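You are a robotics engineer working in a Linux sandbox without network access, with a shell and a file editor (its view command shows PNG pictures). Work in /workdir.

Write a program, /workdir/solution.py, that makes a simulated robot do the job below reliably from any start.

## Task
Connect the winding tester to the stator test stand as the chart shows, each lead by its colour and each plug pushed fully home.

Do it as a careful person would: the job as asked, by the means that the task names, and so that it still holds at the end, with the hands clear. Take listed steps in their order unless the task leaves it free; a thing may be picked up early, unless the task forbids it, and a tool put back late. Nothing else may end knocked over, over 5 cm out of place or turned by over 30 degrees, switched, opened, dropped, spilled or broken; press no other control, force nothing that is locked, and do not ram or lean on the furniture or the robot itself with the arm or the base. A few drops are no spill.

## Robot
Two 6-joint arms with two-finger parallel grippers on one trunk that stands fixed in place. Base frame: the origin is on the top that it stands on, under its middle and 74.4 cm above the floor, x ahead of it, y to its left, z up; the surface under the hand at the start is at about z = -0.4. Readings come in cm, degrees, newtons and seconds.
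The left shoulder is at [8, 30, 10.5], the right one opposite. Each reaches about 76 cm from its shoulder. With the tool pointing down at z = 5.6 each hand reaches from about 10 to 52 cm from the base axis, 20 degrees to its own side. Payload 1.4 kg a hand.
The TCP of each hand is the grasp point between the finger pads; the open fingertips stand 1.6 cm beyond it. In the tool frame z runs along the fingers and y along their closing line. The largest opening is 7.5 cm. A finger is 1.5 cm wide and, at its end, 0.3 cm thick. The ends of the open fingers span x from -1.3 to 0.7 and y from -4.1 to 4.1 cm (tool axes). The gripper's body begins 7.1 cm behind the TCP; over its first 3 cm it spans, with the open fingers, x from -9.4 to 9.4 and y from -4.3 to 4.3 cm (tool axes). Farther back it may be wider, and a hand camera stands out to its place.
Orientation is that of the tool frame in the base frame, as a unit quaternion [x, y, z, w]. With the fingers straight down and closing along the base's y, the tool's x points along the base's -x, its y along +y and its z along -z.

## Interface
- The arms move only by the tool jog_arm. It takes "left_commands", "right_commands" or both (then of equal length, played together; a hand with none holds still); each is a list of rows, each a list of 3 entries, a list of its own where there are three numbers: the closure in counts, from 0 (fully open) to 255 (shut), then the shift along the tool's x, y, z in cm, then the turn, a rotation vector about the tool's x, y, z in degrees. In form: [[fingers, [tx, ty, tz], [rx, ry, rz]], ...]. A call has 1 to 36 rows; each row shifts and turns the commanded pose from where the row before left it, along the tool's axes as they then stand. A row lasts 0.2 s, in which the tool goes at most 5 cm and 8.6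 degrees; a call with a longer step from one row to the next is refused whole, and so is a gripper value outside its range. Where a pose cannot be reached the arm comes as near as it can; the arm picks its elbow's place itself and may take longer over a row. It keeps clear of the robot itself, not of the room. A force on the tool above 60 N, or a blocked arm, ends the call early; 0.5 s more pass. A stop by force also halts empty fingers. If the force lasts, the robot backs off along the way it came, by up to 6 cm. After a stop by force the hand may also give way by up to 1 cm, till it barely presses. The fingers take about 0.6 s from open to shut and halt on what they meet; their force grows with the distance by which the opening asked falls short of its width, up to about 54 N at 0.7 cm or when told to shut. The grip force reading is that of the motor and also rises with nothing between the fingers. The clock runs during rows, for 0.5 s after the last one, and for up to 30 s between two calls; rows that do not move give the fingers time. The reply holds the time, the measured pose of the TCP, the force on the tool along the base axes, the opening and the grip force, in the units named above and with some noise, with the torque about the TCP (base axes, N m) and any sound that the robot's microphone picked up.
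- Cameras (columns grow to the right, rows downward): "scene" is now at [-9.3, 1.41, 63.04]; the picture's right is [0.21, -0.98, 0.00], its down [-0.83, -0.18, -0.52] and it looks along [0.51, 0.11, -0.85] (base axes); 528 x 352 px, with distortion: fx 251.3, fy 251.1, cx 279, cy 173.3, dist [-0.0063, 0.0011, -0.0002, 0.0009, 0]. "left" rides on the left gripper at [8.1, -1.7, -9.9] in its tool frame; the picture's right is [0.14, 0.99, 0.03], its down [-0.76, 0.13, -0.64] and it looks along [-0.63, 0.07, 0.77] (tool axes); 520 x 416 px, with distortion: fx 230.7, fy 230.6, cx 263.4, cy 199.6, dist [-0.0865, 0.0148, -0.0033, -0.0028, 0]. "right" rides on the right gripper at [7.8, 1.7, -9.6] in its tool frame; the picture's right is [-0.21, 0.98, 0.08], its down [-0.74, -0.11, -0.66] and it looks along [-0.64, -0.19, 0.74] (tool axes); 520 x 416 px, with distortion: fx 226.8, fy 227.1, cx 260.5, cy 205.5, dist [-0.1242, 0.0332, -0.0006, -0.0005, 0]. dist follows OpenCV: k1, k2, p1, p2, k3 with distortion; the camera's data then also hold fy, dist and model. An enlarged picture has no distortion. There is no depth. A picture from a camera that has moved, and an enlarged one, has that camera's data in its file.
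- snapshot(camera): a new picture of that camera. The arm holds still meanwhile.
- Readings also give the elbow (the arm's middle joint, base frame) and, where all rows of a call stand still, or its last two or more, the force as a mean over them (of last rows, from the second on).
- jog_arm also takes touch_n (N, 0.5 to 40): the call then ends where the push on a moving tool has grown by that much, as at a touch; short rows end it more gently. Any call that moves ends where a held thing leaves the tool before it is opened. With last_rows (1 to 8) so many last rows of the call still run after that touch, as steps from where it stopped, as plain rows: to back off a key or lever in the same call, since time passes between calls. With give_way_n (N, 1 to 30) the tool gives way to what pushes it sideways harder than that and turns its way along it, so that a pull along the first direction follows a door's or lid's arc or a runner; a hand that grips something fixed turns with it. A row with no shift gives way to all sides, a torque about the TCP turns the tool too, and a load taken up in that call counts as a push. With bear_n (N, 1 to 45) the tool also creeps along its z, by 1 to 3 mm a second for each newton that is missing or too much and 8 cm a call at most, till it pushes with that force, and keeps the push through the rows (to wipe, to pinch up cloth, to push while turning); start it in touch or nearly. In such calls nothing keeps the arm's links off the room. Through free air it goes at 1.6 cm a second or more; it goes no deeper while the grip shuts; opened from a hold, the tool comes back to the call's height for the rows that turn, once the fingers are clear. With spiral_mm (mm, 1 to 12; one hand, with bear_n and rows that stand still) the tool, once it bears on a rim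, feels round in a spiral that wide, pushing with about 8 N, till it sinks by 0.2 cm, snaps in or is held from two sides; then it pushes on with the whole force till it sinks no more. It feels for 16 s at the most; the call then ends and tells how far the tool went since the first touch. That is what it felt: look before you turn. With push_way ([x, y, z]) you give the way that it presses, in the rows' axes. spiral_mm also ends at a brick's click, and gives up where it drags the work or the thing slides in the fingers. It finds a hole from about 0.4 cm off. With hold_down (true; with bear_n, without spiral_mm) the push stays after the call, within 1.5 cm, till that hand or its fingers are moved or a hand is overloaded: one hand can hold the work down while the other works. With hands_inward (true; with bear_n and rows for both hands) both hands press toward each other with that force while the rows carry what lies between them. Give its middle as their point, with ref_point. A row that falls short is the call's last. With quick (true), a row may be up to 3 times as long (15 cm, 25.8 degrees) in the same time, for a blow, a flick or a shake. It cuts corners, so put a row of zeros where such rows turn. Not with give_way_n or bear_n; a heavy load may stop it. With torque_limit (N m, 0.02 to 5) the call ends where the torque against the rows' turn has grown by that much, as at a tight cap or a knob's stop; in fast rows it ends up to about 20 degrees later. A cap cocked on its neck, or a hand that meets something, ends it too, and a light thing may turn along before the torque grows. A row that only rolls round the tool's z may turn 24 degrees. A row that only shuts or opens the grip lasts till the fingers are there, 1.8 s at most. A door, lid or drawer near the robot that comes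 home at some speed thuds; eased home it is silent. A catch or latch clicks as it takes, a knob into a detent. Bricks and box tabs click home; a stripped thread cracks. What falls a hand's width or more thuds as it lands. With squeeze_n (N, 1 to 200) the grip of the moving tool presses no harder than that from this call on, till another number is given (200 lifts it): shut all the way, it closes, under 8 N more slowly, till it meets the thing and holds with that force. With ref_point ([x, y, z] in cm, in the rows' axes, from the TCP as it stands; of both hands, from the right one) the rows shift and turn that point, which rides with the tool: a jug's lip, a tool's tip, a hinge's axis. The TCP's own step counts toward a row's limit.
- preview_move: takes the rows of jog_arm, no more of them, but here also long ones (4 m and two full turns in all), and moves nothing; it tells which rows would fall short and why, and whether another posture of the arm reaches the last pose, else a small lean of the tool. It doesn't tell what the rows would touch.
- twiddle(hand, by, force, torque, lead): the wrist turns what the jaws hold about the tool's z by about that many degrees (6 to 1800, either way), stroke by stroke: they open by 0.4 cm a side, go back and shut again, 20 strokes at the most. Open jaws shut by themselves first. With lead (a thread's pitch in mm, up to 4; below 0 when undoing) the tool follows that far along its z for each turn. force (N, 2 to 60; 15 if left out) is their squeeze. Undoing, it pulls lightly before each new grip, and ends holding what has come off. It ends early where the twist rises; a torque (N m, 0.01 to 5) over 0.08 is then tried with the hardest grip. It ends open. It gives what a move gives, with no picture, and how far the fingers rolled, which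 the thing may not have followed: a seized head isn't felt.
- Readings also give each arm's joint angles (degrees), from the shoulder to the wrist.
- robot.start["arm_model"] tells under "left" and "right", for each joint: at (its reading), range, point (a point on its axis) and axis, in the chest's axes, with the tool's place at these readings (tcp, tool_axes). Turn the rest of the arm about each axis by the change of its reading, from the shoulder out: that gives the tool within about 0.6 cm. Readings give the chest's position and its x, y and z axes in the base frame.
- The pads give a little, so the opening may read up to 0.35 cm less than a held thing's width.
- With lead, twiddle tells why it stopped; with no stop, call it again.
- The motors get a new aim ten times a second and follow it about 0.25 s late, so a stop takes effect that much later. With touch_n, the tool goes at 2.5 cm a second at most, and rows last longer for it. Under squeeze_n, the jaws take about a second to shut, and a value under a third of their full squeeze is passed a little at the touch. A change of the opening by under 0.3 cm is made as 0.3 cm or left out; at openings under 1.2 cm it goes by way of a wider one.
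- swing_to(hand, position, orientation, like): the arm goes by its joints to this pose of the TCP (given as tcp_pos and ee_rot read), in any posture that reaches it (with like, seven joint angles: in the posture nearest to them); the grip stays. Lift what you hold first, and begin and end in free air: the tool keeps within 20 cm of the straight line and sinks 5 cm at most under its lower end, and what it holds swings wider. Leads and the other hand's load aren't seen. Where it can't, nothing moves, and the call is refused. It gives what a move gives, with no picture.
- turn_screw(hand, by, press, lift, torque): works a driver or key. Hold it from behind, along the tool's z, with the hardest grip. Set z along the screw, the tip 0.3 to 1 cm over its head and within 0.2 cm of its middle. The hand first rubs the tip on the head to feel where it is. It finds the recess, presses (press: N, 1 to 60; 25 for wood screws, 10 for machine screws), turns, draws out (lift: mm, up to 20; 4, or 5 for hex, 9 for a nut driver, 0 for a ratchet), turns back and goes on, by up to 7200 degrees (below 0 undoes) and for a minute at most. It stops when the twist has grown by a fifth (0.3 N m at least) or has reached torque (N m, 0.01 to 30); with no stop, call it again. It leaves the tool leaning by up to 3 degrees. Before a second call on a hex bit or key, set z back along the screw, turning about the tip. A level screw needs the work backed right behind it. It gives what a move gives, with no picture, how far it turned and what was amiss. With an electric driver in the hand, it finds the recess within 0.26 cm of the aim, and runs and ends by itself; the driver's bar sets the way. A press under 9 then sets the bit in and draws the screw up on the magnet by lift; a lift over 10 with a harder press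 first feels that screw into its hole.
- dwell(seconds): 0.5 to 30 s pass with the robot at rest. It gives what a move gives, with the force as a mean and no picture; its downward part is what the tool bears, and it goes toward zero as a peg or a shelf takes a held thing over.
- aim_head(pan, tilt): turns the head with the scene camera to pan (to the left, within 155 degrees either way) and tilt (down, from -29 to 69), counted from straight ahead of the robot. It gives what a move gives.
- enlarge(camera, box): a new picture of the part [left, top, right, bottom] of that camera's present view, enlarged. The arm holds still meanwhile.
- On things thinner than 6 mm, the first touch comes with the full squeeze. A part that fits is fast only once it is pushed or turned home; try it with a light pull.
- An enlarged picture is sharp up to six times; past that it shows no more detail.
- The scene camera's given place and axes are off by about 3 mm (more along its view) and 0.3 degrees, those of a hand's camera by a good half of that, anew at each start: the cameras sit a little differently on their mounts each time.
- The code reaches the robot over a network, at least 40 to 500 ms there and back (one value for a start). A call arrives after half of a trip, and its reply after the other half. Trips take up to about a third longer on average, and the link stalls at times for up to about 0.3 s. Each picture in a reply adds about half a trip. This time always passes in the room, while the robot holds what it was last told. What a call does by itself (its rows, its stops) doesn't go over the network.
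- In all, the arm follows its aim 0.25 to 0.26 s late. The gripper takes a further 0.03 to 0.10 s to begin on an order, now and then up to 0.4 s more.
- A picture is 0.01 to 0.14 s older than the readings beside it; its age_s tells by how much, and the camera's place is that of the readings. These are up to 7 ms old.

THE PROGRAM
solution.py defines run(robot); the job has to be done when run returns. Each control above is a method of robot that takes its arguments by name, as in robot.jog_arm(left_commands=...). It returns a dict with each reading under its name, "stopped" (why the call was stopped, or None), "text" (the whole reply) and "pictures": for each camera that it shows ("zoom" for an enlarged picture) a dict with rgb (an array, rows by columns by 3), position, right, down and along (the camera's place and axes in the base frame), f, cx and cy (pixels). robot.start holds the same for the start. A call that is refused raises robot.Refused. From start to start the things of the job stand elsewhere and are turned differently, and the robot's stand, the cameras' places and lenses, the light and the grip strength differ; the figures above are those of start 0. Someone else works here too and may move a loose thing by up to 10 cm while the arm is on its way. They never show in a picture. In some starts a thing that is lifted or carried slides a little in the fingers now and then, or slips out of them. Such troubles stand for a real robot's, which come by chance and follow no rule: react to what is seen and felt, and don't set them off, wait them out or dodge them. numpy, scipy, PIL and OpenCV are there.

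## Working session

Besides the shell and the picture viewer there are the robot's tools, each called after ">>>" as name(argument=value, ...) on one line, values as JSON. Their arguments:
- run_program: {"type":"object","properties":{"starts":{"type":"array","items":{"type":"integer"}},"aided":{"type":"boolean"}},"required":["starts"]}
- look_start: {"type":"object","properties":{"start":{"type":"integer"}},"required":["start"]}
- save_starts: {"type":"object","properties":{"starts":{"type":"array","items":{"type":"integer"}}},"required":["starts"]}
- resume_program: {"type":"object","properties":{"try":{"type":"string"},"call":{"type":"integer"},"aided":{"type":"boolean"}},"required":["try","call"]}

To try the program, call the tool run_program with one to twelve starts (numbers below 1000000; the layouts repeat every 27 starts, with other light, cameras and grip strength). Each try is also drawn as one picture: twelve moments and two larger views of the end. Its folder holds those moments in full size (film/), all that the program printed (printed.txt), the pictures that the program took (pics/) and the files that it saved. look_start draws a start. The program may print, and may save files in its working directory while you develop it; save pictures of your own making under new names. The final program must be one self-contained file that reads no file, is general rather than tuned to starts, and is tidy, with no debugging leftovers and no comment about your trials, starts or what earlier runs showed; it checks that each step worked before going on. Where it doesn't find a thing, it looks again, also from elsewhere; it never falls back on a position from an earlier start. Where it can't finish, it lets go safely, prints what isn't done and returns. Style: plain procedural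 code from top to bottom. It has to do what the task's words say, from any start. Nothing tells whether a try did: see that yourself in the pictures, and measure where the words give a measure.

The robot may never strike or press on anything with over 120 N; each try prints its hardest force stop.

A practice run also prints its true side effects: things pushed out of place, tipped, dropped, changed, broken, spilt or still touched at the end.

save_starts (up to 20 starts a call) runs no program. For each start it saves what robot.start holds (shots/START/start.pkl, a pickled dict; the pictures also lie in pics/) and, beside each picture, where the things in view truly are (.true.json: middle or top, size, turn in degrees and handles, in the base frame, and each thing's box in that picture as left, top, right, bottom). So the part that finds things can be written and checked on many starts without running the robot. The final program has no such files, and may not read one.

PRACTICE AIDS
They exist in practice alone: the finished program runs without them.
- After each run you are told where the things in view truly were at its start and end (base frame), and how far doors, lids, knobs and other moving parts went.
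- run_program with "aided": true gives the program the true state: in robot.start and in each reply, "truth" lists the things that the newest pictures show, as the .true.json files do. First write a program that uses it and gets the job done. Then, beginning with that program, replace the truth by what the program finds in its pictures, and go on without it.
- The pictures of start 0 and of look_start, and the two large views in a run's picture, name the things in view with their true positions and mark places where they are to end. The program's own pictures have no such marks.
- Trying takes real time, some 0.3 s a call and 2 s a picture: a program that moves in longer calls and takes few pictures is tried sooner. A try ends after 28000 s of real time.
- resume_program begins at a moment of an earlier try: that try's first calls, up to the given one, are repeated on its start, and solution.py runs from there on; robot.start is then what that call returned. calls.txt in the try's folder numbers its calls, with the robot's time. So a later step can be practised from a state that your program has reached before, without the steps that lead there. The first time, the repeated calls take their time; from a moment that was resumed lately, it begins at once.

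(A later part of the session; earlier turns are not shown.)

>>> run_program(starts=[0,1,3,4,5,7,9,10,11,14,22,23], aided=true)

```text
start 0: the program ran to its end; ended at 52 s after 45 calls; force stops 0; side effects: none; picture: runs/005_start0/film.png
truly, at the start (base frame, cm): red test lead middle [29.7, -1.5, -0.1]; red plug middle [34.5, 23.6, 0.3], turned -155.0 degrees; red plug middle [26.2, -25.6, 0.3], turned -178.0 degrees; yellow test lead middle [20.8, 9.6, -0.1]; yellow plug middle [22.6, 35.0, 0.3], turned -155.0 degrees; yellow plug middle [21.7, -16.2, 0.3], turned -84.0 degrees; blue test lead middle [39.2, 8.8, -0.1]; blue plug middle [42.8, 34.1, 0.3], turned -35.0 degrees; blue plug middle [36.9, -16.9, 0.3], turned -52.0 degrees; black test lead middle [24.5, 2.0, -0.1]; black plug middle [28.8, 26.2, 0.3], turned -85.0 degrees; black plug middle [13.9, -19.6, 0.3], turned -178.0 degrees; green test lead middle [34.1, -6.0, 0.0]; green plug middle [42.7, 18.6, 0.3], turned -144.0 degrees; green plug middle [28.9, -30.7, 0.3], turned -22.0 degrees; stator test stand middle [46.5, -19.6, 6.7], turned -96.0 degrees
truly, at the end (base frame, cm): red test lead middle [29.7, -1.5, -0.1]; red plug middle [34.5, 23.6, 0.3], turned -155.0 degrees; red plug middle [26.2, -25.6, 0.3], turned -178.0 degrees; yellow test lead middle [20.8, 9.6, -0.1]; yellow plug middle [22.6, 35.0, 0.3], turned -155.0 degrees; yellow plug middle [21.7, -16.2, 0.3], turned -84.0 degrees; blue test lead middle [39.2, 8.8, -0.1]; blue plug middle [42.8, 34.1, 0.3], turned -35.0 degrees; blue plug middle [36.9, -16.9, 0.3], turned -52.0 degrees; black test lead middle [24.5, 2.0, -0.1]; black plug middle [28.8, 26.2, 0.3], turned -85.0 degrees; black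 plug middle [13.9, -19.6, 0.3], turned -178.0 degrees; green test lead middle [34.1, -6.0, 0.0]; green plug middle [42.7, 18.6, 0.3], turned -144.0 degrees; green plug middle [28.9, -30.7, 0.3], turned -22.0 degrees; phase separator middle [29.0, 53.9, 4.6], turned -98.0 degrees
         t2.0 cmd[24. 37. 16.] err[0.64 0.01 0.26] rot[ 0.19 -0.69  0.36] q[-20.7 -15.3 108.3  76.4  89.8  -0.3] F[2.6, 0.4, 3.4] w7.5
         t4.0 cmd[ 24. -37.  16.] err[0.54 0.23 0.38] rot[-0.21 -0.93 -0.6 ] q[-20.2 -15.9 108.5  76.6  89.9   0.4] F[3.2, 0.4, 2.2] w7.5
         t11.8 cmd[30. 13.  9.] err[-0.65  0.36 -0.15] rot[ 0.37  1.33 -0.18] q[ 35.3   1.3 110.6  57.   98.1  34.2] F[-2.92, 2.78, -1.96] w7.5
         t13.8 cmd[31. 13.  4.] err[-0.18 -0.21  0.59] rot[-0.34 -0.06 -0.04] q[ 34.6   5.3 116.4  45.6  98.1  33.7] F[-0.34, -1.17, 1.71] w7.5
         t16.1 cmd[31. 20.  4.] err[-0.01  0.02  0.07] rot[0.67 0.64 0.2 ] q[ 22.   -0.7 123.9  43.7  96.   21.4] F[3.57, -2.37, 0.66] w7.5
         t18.7 cmd[31.  6.  4.] err[-0.32  0.25  0.13] rot[-0.64  0.07 -0.43] q[ 43.7  14.4 106.6  47.6  99.8  42.4] F[-3.63, 3.79, -0.9] w7.5
         t21.0 cmd[27. 13.  5.] err[ 0.03 -0.36 -0.18] rot[-0.26  0.27 -0.75] q[ 39.4   0.4 120.7  51.  102.3  57.8] F[2.51, -2.95, 0.53] w7.5
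         t23.9 cmd[27. 13.  5.] err[ 0.05 -0.06 -0.07] rot[0.8  0.28 0.23] q[ 39.4  -1.1 122.4  45.3  95.5  18.9] F[3.11, -3.49, 1.27] w7.5
         t26.3 cmd[30. 13.  5.] err[-0.12  0.14  0.06] rot[ 0.34 -0.57 -0.92] q[ 31.2  14.4 105.4  59.8  90.6  30.3] F[-4.37, 2.24, -1.2] w7.5
         t33.2 cmd[ 30. -21.   9.] err[-0.05  0.    0.55] rot[ 0.65 -0.17  0.32] q[ 20.3  -7.6 117.6  55.5  94.6  19.5] F[0.28, -0.75, 1.69] w7.5
         t35.3 cmd[ 31. -21.   4.] err[0.05 0.26 0.54] rot[ 0.81 -0.51 -0.01] q[ 20.   -3.  125.2  43.   94.6  19.5] F[-0.1, 0.91, 1.66] w7.5
         t37.6 cmd[ 31. -14.   4.] err[-0.33 -0.14 -0.11] rot[0.64 0.05 0.43] q[ 32.6   3.8 119.8  43.3  97.4  31.4] F[-3.5, -3.22, -1.37] w7.5
         t40.2 cmd[ 31. -28.   4.] err[-0.01 -0.09 -0.11] rot[-0.39  0.52 -0.51] q[  4.6  -5.3 128.8  42.1  91.7   4.9] F[4.36, 0.95, 0.84] w7.5
         t42.5 cmd[ 27. -21.   5.] err[0.55 0.16 0.17] rot[ 0.14 -0.71 -0.73] q[ 23.1 -11.1 130.8  44.7  91.1   3.7] F[3.68, 1.35, 0.84] w7.5
         t45.5 cmd[ 27. -21.   5.] err[-0.07 -0.   -0.09] rot[ 0.34 -0.1   0.53] q[ 23.1 -11.  130.9  48.6  99.8  41.6] F[-2.06, -1.81, -1.01] w7.5
         t47.9 cmd[ 30. -21.   5.] err[-0.23 -0.07 -0.05] rot[-0.34 -0.34 -0.23] q[ 17.8   7.4 114.   58.3  90.5  18.1] F[-4.82, -0.43, -1.31] w7.5

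start 1: the program ran to its end; ended at 47 s after 45 calls; force stops 0; side effects: none; picture: runs/005_start1/film.png
truly, at the start (base frame, cm): red test lead middle [35.3, 7.7, -0.4]; red plug middle [36.5, 33.3, -0.2], turned -39.0 degrees; red plug middle [37.6, -15.7, -0.1], turned -46.0 degrees; yellow test lead middle [25.4, -1.9, -0.6]; yellow plug middle [16.6, 21.2, -0.2], turned -30.0 degrees; yellow plug middle [27.9, -26.3, -0.2], turned -50.0 degrees; blue test lead middle [41.2, -7.3, -0.6]; blue plug middle [36.1, 18.2, -0.2], turned 6.0 degrees; blue plug middle [46.4, -32.9, -0.2], turned 7.0 degrees; black test lead middle [30.2, 6.0, -0.6]; black plug middle [21.3, 30.0, -0.2], turned -139.0 degrees; black plug middle [32.4, -18.8, -0.2], turned 83.0 degrees; green test lead middle [47.8, 3.7, -0.6]; green plug middle [50.2, 29.6, -0.2], turned 81.0 degrees; green plug middle [45.6, -22.3, -0.2], turned 66.0 degrees; winding tester middle [48.3, 10.4, 4.8], turned -83.0 degrees
truly, at the end (base frame, cm): red test lead middle [35.3, 7.7, -0.4]; red plug middle [36.5, 33.3, -0.2], turned -39.0 degrees; red plug middle [37.6, -15.7, -0.1], turned -46.0 degrees; yellow test lead middle [25.4, -1.9, -0.6]; yellow plug middle [16.6, 21.2, -0.2], turned -30.0 degrees; yellow plug middle [27.9, -26.3, -0.2], turned -50.0 degrees; blue test lead middle [41.2, -7.3, -0.6]; blue plug middle [36.1, 18.2, -0.2], turned 6.0 degrees; blue plug middle [46.4, -32.9, -0.2], turned 7.0 degrees; black test lead middle [30.2, 6.0, -0.6]; black plug middle [21.3, 30.0, -0.2], turned -139.0 degrees; black plug middle [32.4, -18.8, -0.2], turned 83.0 degrees; green test lead middle [47.8, 3.7, -0.6]; green plug middle [50.2, 29.6, -0.2],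 turned 81.0 degrees; green plug middle [45.6, -22.3, -0.2], turned 66.0 degrees; phase separator middle [21.1, 50.3, 4.1], turned -81.0 degrees
         t2.0 cmd[24. 37. 16.] err[0.64 0.06 0.28] rot[ 0.21 -0.8   0.36] q[-20.8 -15.4 108.3  76.3  89.8  -0.4] F[2.5, -1.1, 2.5] w7.49
         t4.0 cmd[ 24. -37.  16.] err[0.39 0.21 0.17] rot[-0.23 -0.8  -0.13] q[-20.3 -16.1 109.   76.3  89.8  -0.1] F[2.4, 0.2, 0.9] w7.49
         t10.4 cmd[30. 13.  9.] err[-0.59  0.87 -0.37] rot[ 0.16  1.22 -0.33] q[ 34.3   0.7 111.8  56.1  97.8  33.2] F[-2.92, 3.1, -1.83] w7.49
         t12.3 cmd[31. 13.  4.] err[ 0.06 -0.08  0.63] rot[-0.83 -0.17  0.12] q[ 34.    5.2 116.4  45.2  97.8  33.3] F[-0.3, -0.23, 1.79] w7.49
         t14.4 cmd[31. 20.  4.] err[ 0.25  0.33 -0.37] rot[0.86 0.64 0.46] q[ 21.4  -0.1 124.4  42.6  96.1  21. ] F[3.68, -2.31, 0.47] w7.49
         t16.9 cmd[31.  6.  4.] err[-0.2   0.26  0.18] rot[-0.86 -0.06 -0.46] q[ 43.5  14.3 106.7  47.4  99.6  42.2] F[-3.33, 3.88, -1.16] w7.49
         t19.0 cmd[27. 13.  5.] err[ 0.35 -0.65 -0.18] rot[-0.72  0.19 -0.7 ] q[ 39.3   1.  120.2  50.6 102.1  57.7] F[2.67, -3.18, 0.28] w7.49
         t21.6 cmd[27. 13.  5.] err[ 0.14  0.05 -0.2 ] rot[0.86 0.15 0.47] q[ 39.1  -1.  122.5  45.1  95.6  18.9] F[3.38, -3.75, 1.22] w7.49
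         t23.9 cmd[30. 13.  5.] err[-0.12  0.3  -0.15] rot[ 0.46 -0.8  -1.15] q[ 31.1  14.2 105.9  59.4  90.8  30. ] F[-4.81, 2.48, -1.27] w7.49
         t30.5 cmd[ 30. -21.   9.] err[-0.16  0.04  0.34] rot[ 0.55 -0.06  0.19] q[ 20.4  -7.7 118.2  55.2  94.6  19.7] F[-0.16, -0.72, 1.56] w7.49
         t32.4 cmd[ 31. -21.   4.] err[-0.16  0.2   0.39] rot[ 0.71 -0.29 -0.14] q[ 20.   -3.2 125.7  42.9  94.6  19.6] F[-0.36, 1.09, 2.04] w7.49
         t34.5 cmd[ 31. -14.   4.] err[-0.28 -0.04 -0.13] rot[ 0.88 -0.17  0.35] q[ 32.5   3.8 119.8  43.1  97.4  31.5] F[-3.81, -3.08, -1.39] w7.49
         t37.0 cmd[ 31. -28.   4.] err[-0.36 -0.02 -0.16] rot[-0.48  0.75 -0.76] q[  4.9  -5.6 129.2  42.3  91.8   5.3] F[4.47, 0.98, 0.76] w7.49
         t39.0 cmd[ 27. -21.   5.] err[ 0.55  0.14 -0.01] rot[ 0.04 -0.73 -0.85] q[ 23.2 -11.  131.   44.3  91.3   3.8] F[3.91, 1.87, 0.63] w7.49
         t41.7 cmd[ 27. -21.   5.] err[-0.    0.11 -0.17] rot[ 0.74 -0.29  0.82] q[ 23.2 -10.9 131.1  48.1  99.5  41.5] F[-1.29, -1.46, -1.7] w7.49
         t44.0 cmd[ 30. -21.   5.] err[-0.11 -0.01 -0.06] rot[-0.46 -0.8  -0.23] q[ 18.    7.4 114.   58.   90.6  18.2] F[-4.33, -0.78, -1.15] w7.49

start 3: the program ran to its end; ended at 45 s after 45 calls; force stops 0; side effects: none; picture: runs/005_start3/film.png
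truly, at the start (base frame, cm): red test lead middle [22.4, -11.4, 0.2]; red plug middle [30.1, 12.8, 0.6], turned 178.0 degrees; red plug middle [27.6, -33.6, 0.6], turned -178.0 degrees; yellow test lead middle [16.5, -14.5, 0.4]; yellow plug middle [11.5, 10.0, 0.6], turned 25.0 degrees; blue test lead middle [43.9, -17.8, 0.2]; blue plug middle [40.7, 8.2, 0.6], turned 117.0 degrees; blue plug middle [47.2, -43.8, 0.6], turned 76.0 degrees; black test lead middle [19.1, -3.2, 0.2]; black plug middle [20.1, 22.6, 0.6], turned -177.0 degrees; black plug middle [18.2, -28.5, 0.6], turned -142.0 degrees; green test lead middle [35.4, -5.0, 0.2]; green plug middle [39.3, 19.5, 0.6], turned 66.0 degrees; green plug middle [32.6, -30.0, 0.6], turned -43.0 degrees; stator test stand middle [47.5, -24.1, 7.3], turned -89.0 degrees; phase separator middle [27.6, 44.3, 4.5], turned -91.0 degrees
truly, at the end (base frame, cm): red test lead middle [22.4, -11.4, 0.2]; red plug middle [30.1, 12.8, 0.6], turned 178.0 degrees; red plug middle [27.6, -33.6, 0.6], turned -178.0 degrees; yellow test lead middle [16.5, -14.5, 0.4]; yellow plug middle [11.5, 10.0, 0.6], turned 25.0 degrees; yellow plug middle [18.3, -38.0, 0.6], turned -124.0 degrees; blue test lead middle [43.9, -17.8, 0.2]; blue plug middle [40.7, 8.2, 0.6], turned 117.0 degrees; blue plug middle [47.2, -43.8, 0.6], turned 76.0 degrees; black test lead middle [19.1, -3.2, 0.2]; black plug middle [20.1, 22.6, 0.6], turned -177.0 degrees; black plug middle [18.2, -28.5, 0.6], turned -142.0 degrees; green test lead middle [35.4, -5.0, 0.2]; green plug middle [39.3, 19.5, 0.6], turned 66.0 degrees; green plug middle [32.6, -30.0, 0.6], turned -43.0 degrees; phase separator middle [21.8, 44.4, 4.5], turned -91.0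 degrees
         t1.8 cmd[24. 37. 16.] err[0.47 0.17 0.28] rot[ 0.5  -0.65  0.74] q[-20.9 -15.6 108.4  76.4  90.2  -0.2] F[2.2, -0.2, 2.2] w7.5
         t3.6 cmd[ 24. -37.  16.] err[0.41 0.02 0.26] rot[-0.29 -0.67 -0.48] q[-20.6 -15.9 108.7  76.5  90.1  -0.1] F[2.3, -0.5, 2.9] w7.5
         t9.6 cmd[30. 13.  9.] err[-0.62  0.49 -0.22] rot[ 0.06  0.99 -0.45] q[ 35.    0.9 111.2  56.3  97.9  33.7] F[-3.25, 3.5, -2.07] w7.5
         t11.4 cmd[31. 13.  4.] err[-0.12 -0.28  0.44] rot[-0.8  -0.29 -0.1 ] q[ 34.6   5.3 116.8  44.8  98.   33.7] F[-0.46, -0.93, 1.72] w7.5
         t13.4 cmd[31. 20.  4.] err[ 0.08  0.08 -0.15] rot[0.51 0.52 0.53] q[ 21.8  -0.6 124.4  42.9  95.9  21.6] F[3.78, -2.68, 0.51] w7.5
         t15.8 cmd[31.  6.  4.] err[-0.25  0.11  0.09] rot[-0.72  0.05 -0.67] q[ 43.8  14.6 106.5  47.4  99.7  42.3] F[-3.77, 4.06, -1.12] w7.5
         t17.7 cmd[27. 13.  5.] err[ 0.21 -0.46 -0.06] rot[-0.54  0.24 -1.27] q[ 39.2   0.4 120.5  50.8 102.1  57.1] F[2.55, -3.23, 0.54] w7.5
         t20.3 cmd[27. 13.  5.] err[ 0.03  0.01 -0.19] rot[0.61 0.21 0.69] q[ 39.2  -1.3 122.8  44.9  95.4  19.1] F[3.11, -3.95, 0.9] w7.5
         t22.5 cmd[30. 13.  5.] err[-0.18  0.29  0.06] rot[ 0.46 -0.69 -0.92] q[ 31.1  14.1 105.7  59.8  90.7  30.2] F[-4.33, 2.24, -1.39] w7.5
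         t28.9 cmd[ 30. -21.   9.] err[0.05 0.03 0.44] rot[ 0.51 -0.4   0.53] q[ 20.4  -7.5 117.9  55.   94.7  19.4] F[0.41, -0.73, 2.24] w7.5
         t30.7 cmd[ 31. -21.   4.] err[0.04 0.23 0.48] rot[ 0.44 -0.4   0.17] q[ 20.1  -2.9 125.2  43.   94.7  19.3] F[-0.25, 0.58, 1.8] w7.5
         t32.7 cmd[ 31. -14.   4.] err[-0.14 -0.17 -0.06] rot[ 0.49 -0.06  0.64] q[ 32.3   4.1 119.3  43.5  97.5  30.9] F[-3.57, -3.18, -0.91] w7.5
         t35.1 cmd[ 31. -28.   4.] err[ 0.06  0.01 -0.11] rot[-0.54  0.64 -0.3 ] q[  4.9  -4.9 128.5  42.2  91.9   5. ] F[4.18, 1.12, 0.81] w7.5
         t37.1 cmd[ 27. -21.   5.] err[ 0.67 -0.03  0.03] rot[-0.06 -0.52 -1.2 ] q[ 22.7 -10.8 130.9  44.5  91.3   3.6] F[4.1, 0.97, 0.71] w7.5
         t39.7 cmd[ 27. -21.   5.] err[-0.01 -0.07 -0.16] rot[0.17 0.04 0.28] q[ 22.9 -10.7 130.9  48.6  99.9  41.7] F[-0.38, -2.32, -1.19] w7.5
         t41.9 cmd[ 30. -21.   5.] err[-0.24 -0.1  -0.09] rot[-0.69 -0.69 -0.34] q[ 18.    7.3 114.3  58.   90.9  18.3] F[-4.18, -0.35, -1.19] w7.5

start 4: the program ran to its end; ended at 56 s after 45 calls; force stops 0; side effects: none; picture: runs/005_start4/film.png
truly, at the start (base frame, cm): red test lead middle [29.4, -3.9, -0.1]; red plug middle [29.0, 21.0, 0.3], turned -142.0 degrees; red plug middle [33.3, -28.2, 0.3], turned -13.0 degrees; yellow test lead middle [27.1, -16.7, -0.1]; yellow plug middle [23.5, 9.2, 0.3], turned 112.0 degrees; yellow plug middle [30.7, -42.7, 0.3], turned 109.0 degrees; blue test lead middle [41.4, 1.8, -0.1]; blue plug middle [39.3, 27.5, 0.3], turned 57.0 degrees; blue plug middle [44.5, -24.1, 0.3], turned -13.0 degrees; black test lead middle [17.7, -1.1, -0.1]; black plug middle [17.3, 23.4, 0.3], turned 36.0 degrees; black plug middle [27.5, -24.8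, 0.3], turned 10.0 degrees; green test lead middle [38.2, 1.7, 0.0]; green plug middle [43.1, 27.4, 0.3], turned 20.0 degrees; green plug middle [36.2, -24.3, 0.3], turned -175.0 degrees; stator test stand middle [53.1, -20.4, 6.9], turned -86.0 degrees
truly, at the end (base frame, cm): red test lead middle [29.4, -3.9, -0.1]; red plug middle [29.0, 21.0, 0.3], turned -142.0 degrees; red plug middle [33.3, -28.2, 0.3], turned -13.0 degrees; yellow test lead middle [27.1, -16.7, -0.1]; yellow plug middle [23.5, 9.2, 0.3], turned 112.0 degrees; yellow plug middle [30.7, -42.7, 0.3], turned 109.0 degrees; blue test lead middle [41.4, 1.8, -0.1]; blue plug middle [39.3, 27.5, 0.3], turned 35.0 degrees; blue plug middle [44.5, -24.1, 0.3], turned -15.0 degrees; black test lead middle [17.7, -1.1, -0.1]; black plug middle [17.3, 23.4, 0.3], turned 36.0 degrees; black plug middle [27.5, -24.8, 0.3], turned 10.0 degrees; green test lead middle [38.2, 1.7, 0.0]; green plug middle [43.1, 27.4, 0.3], turned 82.0 degrees; green plug middle [36.2, -24.3, 0.3], turned 161.0 degrees; phase separator middle [24.0, 47.8, 4.6], turned -86.0 degrees
         t2.1 cmd[24. 37. 16.] err[0.57 0.14 0.18] rot[ 0.46 -1.    0.62] q[-20.9 -15.8 108.8  75.9  90.1  -0.3] F[2.7, 0.3, 3.2] w7.5
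         t4.1 cmd[ 24. -37.  16.] err[ 0.27 -0.09  0.21] rot[-0.14 -0.58 -0.7 ] q[-21.2 -15.9 108.9  76.5  89.8  -0.6] F[2.4, -0.5, 3.4] w7.5
         t13.2 cmd[30. 13.  9.] err[-0.62  0.49 -0.08] rot[ 0.16  0.99 -0.33] q[ 35.1   0.9 110.9  56.8  98.1  33.9] F[-3.52, 3.09, -1.96] w7.5
         t15.5 cmd[31. 13.  4.] err[-0.02 -0.17  0.63] rot[-0.61 -0.29  0.27] q[ 34.4   5.2 116.4  45.3  98.1  33.8] F[-0.61, -1.35, 1.92] w7.5
         t17.9 cmd[31. 20.  4.] err[-0.01  0.08 -0.14] rot[0.62 0.64 0.54] q[ 21.9  -0.5 124.3  43.2  95.9  21.6] F[4.08, -2.63, 0.7] w7.5
         t20.8 cmd[31.  6.  4.] err[-0.13  0.2   0.13] rot[-0.72 -0.17 -0.67] q[ 43.7  14.5 106.5  47.3  99.8  42.1] F[-3.17, 3.72, -1.01] w7.5
         t23.2 cmd[27. 13.  5.] err[ 0.25 -0.47 -0.11] rot[-0.56 -0.01 -0.8 ] q[ 39.2   0.5 120.5  50.7 102.3  57.6] F[2.55, -2.86, 0.39] w7.5
         t26.3 cmd[27. 13.  5.] err[ 0.01  0.03 -0.17] rot[0.66 0.3  0.44] q[ 39.2  -1.3 122.8  45.   95.2  18.9] F[3.24, -3.14, 0.71] w7.5
         t29.0 cmd[30. 13.  5.] err[-0.12  0.18  0.  ] rot[ 0.23 -1.15 -0.8 ] q[ 31.2  13.9 106.   59.3  90.7  30.4] F[-4.18, 2.18, -1.08] w7.5
         t36.3 cmd[ 30. -21.   9.] err[-0.29 -0.01  0.27] rot[0.54 0.41 0.3 ] q[ 20.3  -7.6 118.2  55.4  94.4  19.5] F[-0.78, -1.13, 0.49] w7.5
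         t38.5 cmd[ 31. -21.   4.] err[0.08 0.34 0.52] rot[ 0.92 -0.4   0.01] q[ 20.   -2.8 125.   43.   94.4  19.5] F[0.01, 0.91, 1.79] w7.5
         t41.0 cmd[ 31. -14.   4.] err[-0.19  0.05  0.  ] rot[ 0.74 -0.17  0.56] q[ 32.6   4.  119.3  43.3  97.3  31.3] F[-4.1, -2.97, -1.47] w7.5
         t43.9 cmd[ 31. -28.   4.] err[ 0.02 -0.16 -0.12] rot[-0.52  0.75 -0.42] q[  4.5  -4.9 128.5  42.3  91.6   4.7] F[4.43, 0.87, 1.11] w7.5
         t46.3 cmd[ 27. -21.   5.] err[ 0.44  0.09 -0.06] rot[-0.18 -0.3  -0.64] q[ 23.1 -10.8 131.   44.6  91.2   3.6] F[3.07, 1.64, 0.33] w7.5
         t49.4 cmd[ 27. -21.   5.] err[-0.16  0.08 -0.22] rot[0.53 0.34 0.56] q[ 23.1 -10.6 131.   48.6  99.4  41.7] F[-1.53, -1.38, -1.71] w7.5
         t52.0 cmd[ 30. -21.   5.] err[-0.15 -0.1  -0.04] rot[-0.46 -0.69 -0.11] q[ 17.8   7.2 114.2  58.   90.6  17.9] F[-4.92, -0.65, -1.33] w7.5

start 5: the program ran to its end; ended at 43 s after 45 calls; force stops 0; side effects: none; picture: runs/005_start5/film.png
truly, at the start (base frame, cm): red test lead middle [28.7, 17.7, -0.3]; red plug middle [29.0, 41.1, 0.2], turned -66.0 degrees; red plug middle [28.5, -8.3, -0.1], turned 7.0 degrees; yellow test lead middle [24.3, 11.7, -0.6]; yellow plug middle [18.5, -12.5, -0.1], turned 86.0 degrees; blue test lead middle [41.4, 13.7, -0.6]; blue plug middle [45.9, 39.5, -0.1], turned -150.0 degrees; blue plug middle [37.1, -12.1, -0.1], turned -38.0 degrees; black test lead middle [28.1, 12.7, -0.6]; black plug middle [34.6, 35.7, -0.1], turned 155.0 degrees; black plug middle [25.3, -12.3, -0.1], turned -23.0 degrees; green test lead middle [34.5, 3.8, -0.6]; green plug middle [37.6, 26.2, -0.1], turned -81.0 degrees; green plug middle [28.7, -19.3, -0.1], turned -77.0 degrees; winding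 tester middle [52.6, 21.0, 4.7], turned -100.0 degrees; stator test stand middle [49.0, -12.3, 6.4], turned -93.0 degrees
truly, at the end (base frame, cm): red test lead middle [28.7, 17.7, -0.3]; red plug middle [29.0, 41.1, 0.2], turned -66.0 degrees; red plug middle [28.5, -8.3, -0.1], turned 7.0 degrees; yellow test lead middle [24.3, 11.7, -0.6]; yellow plug middle [19.7, 36.8, -0.1], turned 126.0 degrees; yellow plug middle [18.5, -12.5, -0.1], turned 86.0 degrees; blue test lead middle [41.4, 13.7, -0.6]; blue plug middle [45.9, 39.5, -0.1], turned -150.0 degrees; blue plug middle [37.1, -12.1, -0.1], turned -38.0 degrees; black test lead middle [28.1, 12.7, -0.6]; black plug middle [34.6, 35.7, -0.1], turned 155.0 degrees; black plug middle [25.3, -12.3, -0.1], turned -23.0 degrees; green test lead middle [34.5, 3.8, -0.6]; green plug middle [37.6, 26.2, -0.1], turned -81.0 degrees; green plug middle [28.7, -19.3, -0.1], turned -77.0 degrees; phase separator middle [32.9, 64.8, 4.2], turned -99.0 degrees
         t2.0 cmd[24. 37. 16.] err[ 0.6  -0.01  0.21] rot[ 0.3  -0.8   0.72] q[-20.6 -15.7 108.7  76.1  90.1   0.1] F[2.9, -0.2, 3.5] w7.49
         t3.7 cmd[ 24. -37.  16.] err[0.35 0.02 0.28] rot[-0.07 -0.6  -0.24] q[-20.9 -15.9 108.6  76.6  89.7  -0.6] F[3.3, -0.4, 2.4] w7.49
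         t9.0 cmd[30. 13.  9.] err[-0.79  0.39 -0.22] rot[ 0.43  1.22 -0.64] q[ 35.4   1.  111.1  56.7  98.2  34. ] F[-3.51, 3.23, -2.02] w7.49
         t10.7 cmd[31. 13.  4.] err[-0.09 -0.37  0.6 ] rot[-0.57 -0.29 -0.07] q[ 34.8   5.4 116.3  45.3  98.2  33.9] F[0.04, -1.11, 2.06] w7.49
         t12.5 cmd[31. 20.  4.] err[ 0.02  0.21 -0.14] rot[0.65 0.64 0.32] q[ 21.7  -0.7 124.5  43.1  95.9  21.2] F[4.18, -2.64, 0.92] w7.49
         t14.8 cmd[31.  6.  4.] err[-0.22  0.31  0.17] rot[-0.62  0.05 -0.54] q[ 43.6  14.4 106.6  47.6  99.8  42.1] F[-3.8, 3.98, -1.13] w7.49
         t16.7 cmd[27. 13.  5.] err[ 0.16 -0.31 -0.23] rot[-0.35  0.14 -0.77] q[ 39.2   0.4 120.9  50.6 102.4  57.5] F[2.26, -2.71, 0.09] w7.49
         t19.1 cmd[27. 13.  5.] err[ 0.02  0.01 -0.12] rot[0.81 0.39 0.34] q[ 39.2  -1.2 122.6  45.2  95.3  18.9] F[3.17, -3.74, 0.47] w7.49
         t21.2 cmd[30. 13.  5.] err[-0.33  0.25  0.05] rot[ 0.34 -0.46 -0.8 ] q[ 31.2  14.  105.9  59.8  90.5  30.4] F[-4.55, 2.4, -1.19] w7.49
         t27.4 cmd[ 30. -21.   9.] err[-0.52 -0.02  0.42] rot[0.51 0.64 0.53] q[ 20.5  -7.8 118.1  56.1  94.5  19.6] F[-1.58, -1.34, -0.07] w7.49
         t29.1 cmd[ 31. -21.   4.] err[-0.02  0.34  0.44] rot[0.67 0.05 0.2 ] q[ 20.1  -2.6 125.   43.2  94.4  19.4] F[-0.28, 0.87, 1.74] w7.49
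         t30.9 cmd[ 31. -14.   4.] err[-0.33 -0.05  0.16] rot[0.65 0.18 0.32] q[ 32.5   3.8 119.1  44.1  97.2  31.4] F[-3.91, -3.68, -1.22] w7.49
         t33.2 cmd[ 31. -28.   4.] err[ 0.25 -0.03  0.03] rot[-0.64  0.99 -0.43] q[  4.9  -4.2 127.5  42.8  91.9   5. ] F[4.38, 0.94, 0.94] w7.49
         t35.1 cmd[ 27. -21.   5.] err[ 0.69 -0.18 -0.18] rot[-0.13 -0.41 -0.86] q[ 22.4 -10.6 131.2  44.1  91.2   3.1] F[3.91, 1.46, 0.62] w7.49
         t37.5 cmd[ 27. -21.   5.] err[-0.03 -0.09 -0.32] rot[0.69 0.3  0.22] q[ 22.6 -10.5 131.1  48.3  99.4  41.5] F[-0.18, -2.09, -1.48] w7.49
         t39.7 cmd[ 30. -21.   5.] err[-0.09 -0.06 -0.09] rot[-0.46 -0.46  0.  ] q[ 17.8   7.7 113.8  58.1  90.5  17.9] F[-5.02, -0.45, -1.46] w7.49

start 7: the program ran to its end; ended at 43 s after 45 calls; force stops 0; side effects: none; picture: runs/005_start7/film.png
truly, at the start (base frame, cm): red test lead middle [31.2, 9.1, -0.6]; red plug middle [36.8, 33.7, -0.2], turned 39.0 degrees; red plug middle [28.5, -16.5, -0.2], turned -124.0 degrees; yellow test lead middle [24.4, -0.9, -0.6]; yellow plug middle [25.4, 24.8, -0.2], turned 147.0 degrees; yellow plug middle [22.4, -26.5, -0.2], turned 179.0 degrees; blue test lead middle [39.6, 10.2, -0.6]; blue plug middle [44.5, 35.7, -0.2], turned 115.0 degrees; blue plug middle [36.4, -15.4, -0.2], turned -87.0 degrees; black test lead middle [18.2, 16.2, -0.6]; black plug middle [28.3, 37.9, -0.2], turned -67.0 degrees; black plug middle [16.5, -7.7, -0.2], turned -142.0 degrees; green test lead middle [35.8, -2.7, -0.5]; green plug middle [36.6, 22.8, -0.2], turned 111.0 degrees; green plug middle [35.0, -25.8, -0.2], turned -6.0 degrees; winding tester middle [51.8, 17.5, 4.3], turned -100.0 degrees
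truly, at the end (base frame, cm): red test lead middle [31.2, 9.1, -0.6]; red plug middle [36.8, 33.7, -0.2], turned 39.0 degrees; red plug middle [28.5, -16.5, -0.2], turned -124.0 degrees; yellow test lead middle [24.4, -0.9, -0.6]; yellow plug middle [25.4, 24.8, -0.2], turned 147.0 degrees; yellow plug middle [22.4, -26.5, -0.2], turned 179.0 degrees; blue test lead middle [39.6, 10.2, -0.6]; blue plug middle [44.5, 35.7, -0.2], turned 115.0 degrees; blue plug middle [36.4, -15.4, -0.2], turned -87.0 degrees; black test lead middle [18.2, 16.2, -0.6]; black plug middle [28.3, 37.9, -0.2], turned -67.0 degrees; black plug middle [16.5, -7.7, -0.2], turned -142.0 degrees; green test lead middle [35.8, -2.7, -0.5]; green plug middle [36.6, 22.8, -0.2], turned 111.0 degrees; green plug middle [35.0, -25.8, -0.2], turned -6.0 degrees; phase separator middle [29.4, 61.9, 3.6], turned -102.0 degrees
         t2.0 cmd[24. 37. 16.] err[0.47 0.14 0.43] rot[ 0.46 -0.88  0.37] q[-21.  -15.8 108.3  76.5  90.   -0.6] F[2.7, -0.4, 2.3] w7.5
         t3.8 cmd[ 24. -37.  16.] err[0.52 0.36 0.43] rot[-0.23 -1.04 -0.6 ] q[-19.8 -16.1 108.4  76.6  90.1   0.7] F[3.0, -0.1, 3.3] w7.5
         t9.3 cmd[30. 13.  9.] err[-0.55  0.35 -0.01] rot[ 0.39  1.11 -0.3 ] q[ 35.2   1.3 110.3  57.1  98.2  34.1] F[-3.23, 3.07, -2.08] w7.5
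         t11.0 cmd[31. 13.  4.] err[ 0.04 -0.41  0.59] rot[-0.34 -0.06 -0.04] q[ 34.7   5.9 115.7  45.7  98.2  33.9] F[-0.49, -0.83, 1.66] w7.5
         t12.9 cmd[31. 20.  4.] err[ 0.05 -0.12 -0.13] rot[0.78 0.64 0.22] q[ 22.3  -0.4 124.1  43.1  96.1  21.7] F[3.55, -2.71, 1.03] w7.5
         t15.2 cmd[31.  6.  4.] err[-0.11  0.19 -0.17] rot[-0.42  0.18 -0.29] q[ 43.6  15.1 106.4  47.3  99.8  42.4] F[-3.28, 4.3, -1.12] w7.5
         t17.0 cmd[27. 13.  5.] err[ 0.24 -0.45 -0.06] rot[-0.58  0.1  -0.8 ] q[ 39.2   0.5 120.4  50.8 102.2  57.6] F[2.08, -2.69, 0.93] w7.5
         t19.5 cmd[27. 13.  5.] err[ 0.15  0.01 -0.17] rot[0.85 0.17 0.6 ] q[ 39.2  -1.  122.5  45.1  95.6  19. ] F[3.08, -3.65, 0.61] w7.5
         t21.6 cmd[30. 13.  5.] err[-0.24  0.14 -0.04] rot[ 0.23 -0.46 -0.8 ] q[ 31.3  14.2 105.8  59.6  90.5  30.5] F[-4.5, 2.25, -1.54] w7.5
         t27.8 cmd[ 30. -21.   9.] err[-0.02  0.13  0.36] rot[0.38 0.07 0.63] q[ 20.6  -7.1 117.6  55.4  94.7  19.5] F[-1.05, -0.89, 1.0] w7.5
         t29.5 cmd[ 31. -21.   4.] err[0.2  0.32 0.54] rot[ 0.45 -0.4   0.06] q[ 20.1  -2.5 124.7  43.1  94.7  19.4] F[-0.35, 1.04, 1.76] w7.5
         t31.4 cmd[ 31. -14.   4.] err[-0.25 -0.12  0.  ] rot[ 0.49 -0.06  0.64] q[ 32.5   3.9 119.4  43.6  97.5  31.1] F[-3.44, -3.16, -1.14] w7.5
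         t33.7 cmd[ 31. -28.   4.] err[ 0.01 -0.13  0.13] rot[-0.38  0.64 -0.63] q[  4.5  -5.3 128.3  42.7  91.6   4.8] F[4.05, 0.88, 0.76] w7.5
         t35.6 cmd[ 27. -21.   5.] err[0.37 0.11 0.28] rot[ 0.12 -0.48 -0.83] q[ 23.1 -11.5 130.8  45.2  91.    3.8] F[3.52, 1.29, 0.86] w7.5
         t38.1 cmd[ 27. -21.   5.] err[0.09 0.13 0.14] rot[ 0.8  -0.76  0.62] q[ 23.1 -11.4 130.8  48.4  99.5  41.6] F[-1.07, -1.15, -0.01] w7.5
         t40.2 cmd[ 30. -21.   5.] err[-0.39 -0.08 -0.02] rot[-0.46 -0.46 -0.23] q[ 17.9   7.1 114.4  58.3  90.5  18.1] F[-4.44, -0.24, -1.26] w7.5

start 9: the program ran to its end; ended at 43 s after 45 calls; force stops 0; side effects: none; picture: runs/005_start9/film.png
truly, at the start (base frame, cm): red test lead middle [34.6, -3.5, 0.1]; red plug middle [30.8, 21.7, 0.6], turned -128.0 degrees; red plug middle [39.9, -28.8, 0.6], turned 31.0 degrees; yellow test lead middle [33.6, -18.3, 0.1]; yellow plug middle [22.8, 5.3, 0.6], turned -140.0 degrees; yellow plug middle [48.7, -37.6, 0.6], turned 35.0 degrees; blue test lead middle [41.5, 4.5, 0.1]; blue plug middle [38.0, 30.1, 0.6], turned -93.0 degrees; blue plug middle [47.8, -19.1, 0.6], turned 7.0 degrees; black test lead middle [22.2, 2.1, 0.1]; black plug middle [15.6, 27.2, 0.6], turned 114.0 degrees; black plug middle [32.7, -21.8, 0.6], turned 148.0 degrees; green test lead middle [38.7, -2.3, 0.1]; green plug middle [34.7, 23.3, 0.6], turned 73.0 degrees; green plug middle [43.2, -26.8, 0.6], turned -103.0 degrees; winding tester middle [49.1, 12.2, 5.4], turned -76.0 degrees
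truly, at the end (base frame, cm): red test lead middle [34.6, -3.5, 0.1]; red plug middle [30.8, 21.7, 0.6], turned -128.0 degrees; red plug middle [39.9, -28.8, 0.6], turned 31.0 degrees; yellow test lead middle [33.6, -18.3, 0.1]; yellow plug middle [22.8, 5.3, 0.6], turned -140.0 degrees; yellow plug middle [48.7, -37.6, 0.6], turned 35.0 degrees; blue test lead middle [41.5, 4.5, 0.1]; blue plug middle [38.0, 30.1, 0.6], turned -93.0 degrees; blue plug middle [47.8, -19.1, 0.6], turned 7.0 degrees; black test lead middle [22.2, 2.1, 0.1]; black plug middle [15.6, 27.2, 0.6], turned 114.0 degrees; black plug middle [32.7, -21.8, 0.6], turned 148.0 degrees; green test lead middle [38.7, -2.3, 0.1]; green plug middle [34.7, 23.3, 0.6], turned 73.0 degrees; green plug middle [43.2, -26.8, 0.6], turned -103.0 degrees; phase separator middle [4.7, 46.8, 4.6], turned -77.0 degrees
         t2.0 cmd[24. 37. 16.] err[0.52 0.05 0.14] rot[ 0.43 -0.77  0.49] q[-20.7 -15.8 108.9  76.   90.   -0.3] F[2.5, 0.2, 2.2] w7.5
         t3.8 cmd[ 24. -37.  16.] err[ 0.6  -0.03  0.39] rot[-0.32 -0.91 -0.72] q[-20.7 -15.7 108.3  76.4  90.    0. ] F[1.1, -0.6, 2.8] w7.5
         t9.1 cmd[30. 13.  9.] err[-0.57  0.48 -0.26] rot[ 0.13  0.86 -0.1 ] q[ 35.    1.  111.2  56.3  98.1  34.1] F[-2.73, 3.35, -1.93] w7.5
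         t10.8 cmd[31. 13.  4.] err[ 0.   -0.29  0.42] rot[-0.6  -0.17  0.15] q[ 34.5   5.6 116.4  45.   98.1  33.8] F[-0.48, -1.1, 1.86] w7.5
         t12.7 cmd[31. 20.  4.] err[ 0.06  0.02 -0.17] rot[0.64 0.75 0.43] q[ 22.   -0.4 124.2  43.1  96.1  21.7] F[3.73, -2.81, 0.63] w7.5
         t15.0 cmd[31.  6.  4.] err[-0.2   0.1  -0.01] rot[-0.64 -0.06 -0.43] q[ 43.7  14.8 106.5  47.3  99.7  42.4] F[-3.47, 4.06, -1.17] w7.5
         t16.9 cmd[27. 13.  5.] err[ 0.18 -0.6  -0.11] rot[-0.42  0.13 -1.12] q[ 39.6   0.8 120.2  51.  102.3  57.6] F[2.45, -3.48, 0.61] w7.5
         t19.4 cmd[27. 13.  5.] err[ 0.02 -0.1  -0.16] rot[0.66 0.3  0.44] q[ 39.3  -1.1 122.5  45.1  95.3  19.1] F[2.82, -3.67, 0.95] w7.5
         t21.5 cmd[30. 13.  5.] err[-0.08  0.16  0.01] rot[ 0.34 -0.92 -0.8 ] q[ 31.2  14.3 105.6  59.6  90.7  30.4] F[-4.17, 2.03, -0.99] w7.5
         t27.7 cmd[ 30. -21.   9.] err[-0.06  0.03  0.56] rot[ 0.85 -0.17  0.57] q[ 20.2  -7.7 117.7  55.4  94.3  19.2] F[0.15, -1.03, 1.72] w7.5
         t29.4 cmd[ 31. -21.   4.] err[0.1  0.35 0.59] rot[ 0.89 -0.17  0.23] q[ 20.   -2.7 124.8  43.3  94.3  19.3] F[-0.09, 0.72, 1.98] w7.5
         t31.3 cmd[ 31. -14.   4.] err[-0.29 -0.09  0.02] rot[0.62 0.07 0.54] q[ 32.5   4.  119.3  43.7  97.3  31.2] F[-3.72, -3.37, -1.39] w7.5
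         t33.6 cmd[ 31. -28.   4.] err[ 0.06 -0.15 -0.02] rot[-0.64  0.75 -0.43] q[  4.7  -4.9 128.3  42.5  91.9   4.9] F[3.75, 0.89, 0.89] w7.5
         t35.5 cmd[ 27. -21.   5.] err[ 0.57 -0.08  0.1 ] rot[ 0.14 -0.6  -0.84] q[ 22.6 -11.2 131.   44.6  91.    3.2] F[3.78, 1.52, 0.93] w7.5
         t38.0 cmd[ 27. -21.   5.] err[-0.09  0.02 -0.08] rot[0.72 0.06 0.57] q[ 22.8 -11.  131.   48.6  99.3  41.4] F[-1.22, -2.07, -1.05] w7.5
         t40.1 cmd[ 30. -21.   5.] err[-0.23 -0.19 -0.03] rot[-0.8  -0.46 -0.23] q[ 17.9   7.3 114.1  58.3  90.9  18.1] F[-4.19, -0.42, -1.24] w7.5

start 10: the program ran to its end; ended at 43 s after 45 calls; force stops 0; side effects: none; picture: runs/005_start10/film.png
truly, at the start (base frame, cm): red test lead middle [23.8, -9.5, -0.3]; red plug middle [32.0, 13.7, 0.1], turned -81.0 degrees; red plug middle [21.2, -34.4, 0.1], turned -169.0 degrees; yellow test lead middle [20.4, -9.9, -0.3]; yellow plug middle [20.1, 13.9, 0.1], turned -41.0 degrees; blue test lead middle [37.5, 4.8, 0.2]; blue plug middle [37.7, 29.6, 0.2], turned -91.0 degrees; blue plug middle [36.7, -20.9, 0.1], turned 176.0 degrees; black test lead middle [37.3, 4.6, -0.1]; black plug middle [42.1, 30.1, 0.1], turned 99.0 degrees; black plug middle [28.9, -19.7, 0.1], turned -145.0 degrees; green test lead middle [33.2, -8.8, -0.3]; green plug middle [36.7, 16.8, 0.1], turned -82.0 degrees; green plug middle [29.6, -34.5, 0.1], turned -60.0 degrees; stator test stand middle [46.9, -15.9, 6.5], turned -101.0 degrees; winding tester middle [51.3, 11.5, 4.9], turned -92.0 degrees
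truly, at the end (base frame, cm): red test lead middle [23.8, -9.5, -0.3]; red plug middle [32.0, 13.7, 0.1], turned -81.0 degrees; red plug middle [21.2, -34.4, 0.1], turned -169.0 degrees; yellow test lead middle [20.4, -9.9, -0.3]; yellow plug middle [20.1, 13.9, 0.1], turned -41.0 degrees; yellow plug middle [13.8, -32.8, 0.1], turned -104.0 degrees; blue test lead middle [37.5, 4.8, 0.2]; blue plug middle [37.7, 29.6, 0.2], turned -91.0 degrees; blue plug middle [36.7, -20.9, 0.1], turned 176.0 degrees; black test lead middle [37.3, 4.6, -0.1]; black plug middle [42.1, 30.1, 0.1], turned 99.0 degrees; black plug middle [28.9, -19.7, 0.1], turned -145.0 degrees; green test lead middle [33.2, -8.8, -0.3]; green plug middle [36.7, 16.8, 0.1], turned -82.0 degrees; green plug middle [29.6, -34.5, 0.1], turned -60.0 degrees; phase separator middle [30.1, 54.2, 4.2], turned -100.0 degrees
         t2.0 cmd[24. 37. 16.] err[ 0.66 -0.04  0.24] rot[ 0.49 -1.23  0.73] q[-20.5 -16.  108.8  75.8  90.    0.2] F[2.2, -0.7, 2.5] w7.5
         t3.7 cmd[ 24. -37.  16.] err[ 0.45 -0.04  0.27] rot[-0.27 -0.56 -0.48] q[-20.7 -15.6 108.4  76.6  90.1  -0.3] F[2.4, -0.2, 1.8] w7.5
         t8.9 cmd[30. 13.  9.] err[-0.6   0.37 -0.17] rot[ 0.17  0.99 -0.44] q[ 35.2   1.1 110.9  56.6  98.1  34. ] F[-2.27, 2.59, -1.66] w7.5
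         t10.6 cmd[31. 13.  4.] err[-0.19 -0.32  0.46] rot[-0.71 -0.17  0.14] q[ 34.7   5.3 116.8  45.   98.1  34. ] F[-0.31, -1.05, 1.68] w7.5
         t12.4 cmd[31. 20.  4.] err[-0.13 -0.09 -0.11] rot[0.64 0.64 0.43] q[ 22.4  -0.8 124.4  43.3  96.2  22.1] F[3.85, -2.81, 0.72] w7.5
         t14.7 cmd[31.  6.  4.] err[-0.08  0.09  0.13] rot[-0.72 -0.17 -0.67] q[ 43.7  14.7 106.4  47.2  99.8  42.1] F[-3.22, 4.11, -1.29] w7.5
         t16.6 cmd[27. 13.  5.] err[ 0.21 -0.57  0.04] rot[-0.77  0.07 -1.05] q[ 39.4   0.4 120.3  50.9 102.1  57.5] F[2.41, -2.76, 0.6] w7.5
         t19.0 cmd[27. 13.  5.] err[-0.02 -0.06 -0.14] rot[0.79 0.41 0.47] q[ 39.4  -1.2 122.6  45.2  95.4  19.1] F[2.86, -3.95, 1.29] w7.5
         t21.1 cmd[30. 13.  5.] err[-0.19  0.11 -0.04] rot[ 0.46 -0.69 -1.15] q[ 31.4  14.3 105.6  59.7  90.8  30.4] F[-4.65, 2.52, -1.48] w7.5
         t27.3 cmd[ 30. -21.   9.] err[-0.03 -0.07  0.45] rot[ 0.42 -0.29  0.29] q[ 20.4  -7.6 117.9  55.3  94.9  19.5] F[-0.33, -1.16, 1.55] w7.5
         t28.9 cmd[ 31. -21.   4.] err[0.04 0.18 0.64] rot[ 0.34 -0.51  0.04] q[ 20.   -3.  124.9  43.4  94.9  19.4] F[-0.21, 0.8, 1.94] w7.5
         t30.8 cmd[ 31. -14.   4.] err[-0.24 -0.11  0.04] rot[ 0.41 -0.06  0.4 ] q[ 32.5   4.  119.3  43.7  97.6  31.3] F[-3.63, -3.39, -1.33] w7.5
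         t33.1 cmd[ 31. -28.   4.] err[-0.04  0.04 -0.09] rot[-0.49  0.75 -0.64] q[  5.   -5.2 128.6  42.4  91.9   5.3] F[4.78, 0.72, 0.95] w7.5
         t34.9 cmd[ 27. -21.   5.] err[ 0.51  0.05 -0.02] rot[ 0.12 -0.48 -0.83] q[ 23.  -10.9 131.1  44.4  91.1   3.6] F[4.04, 0.84, 0.81] w7.5
         t37.4 cmd[ 27. -21.   5.] err[-0.03 -0.03 -0.15] rot[ 0.23 -0.08  0.52] q[ 23.1 -10.8 131.   48.4  99.9  41.6] F[-0.67, -1.89, -1.06] w7.5
         t39.5 cmd[ 30. -21.   5.] err[-0.23 -0.03 -0.11] rot[-0.46 -0.57 -0.57] q[ 17.9   7.3 114.3  58.   90.5  18.5] F[-4.81, -0.51, -1.14] w7.5

start 11: the program ran to its end; ended at 50 s after 45 calls; force stops 0; side effects: none; picture: runs/005_start11/film.png
truly, at the start (base frame, cm): red test lead middle [30.3, 10.3, 0.2]; red plug middle [32.5, 36.1, 0.2], turned -110.0 degrees; red plug middle [28.4, -15.6, 0.2], turned -76.0 degrees; yellow test lead middle [20.5, 9.0, -0.1]; yellow plug middle [20.8, 30.9, 0.2], turned -46.0 degrees; yellow plug middle [9.5, -12.6, 0.2], turned -156.0 degrees; blue test lead middle [33.7, 17.7, 0.0]; blue plug middle [27.3, 39.9, 0.2], turned -21.0 degrees; blue plug middle [34.7, -4.5, 0.2], turned 103.0 degrees; black test lead middle [24.1, 18.5, -0.2]; black plug middle [23.3, -7.5, 0.2], turned -67.0 degrees; green test lead middle [30.0, 2.0, 0.2]; green plug middle [39.5, 25.0, 0.2], turned 173.0 degrees; green plug middle [24.2, -22.2, 0.2], turned -31.0 degrees; winding tester middle [50.8, 16.8, 4.8], turned -93.0 degrees; stator test stand middle [47.4, -13.2, 6.4], turned -77.0 degrees
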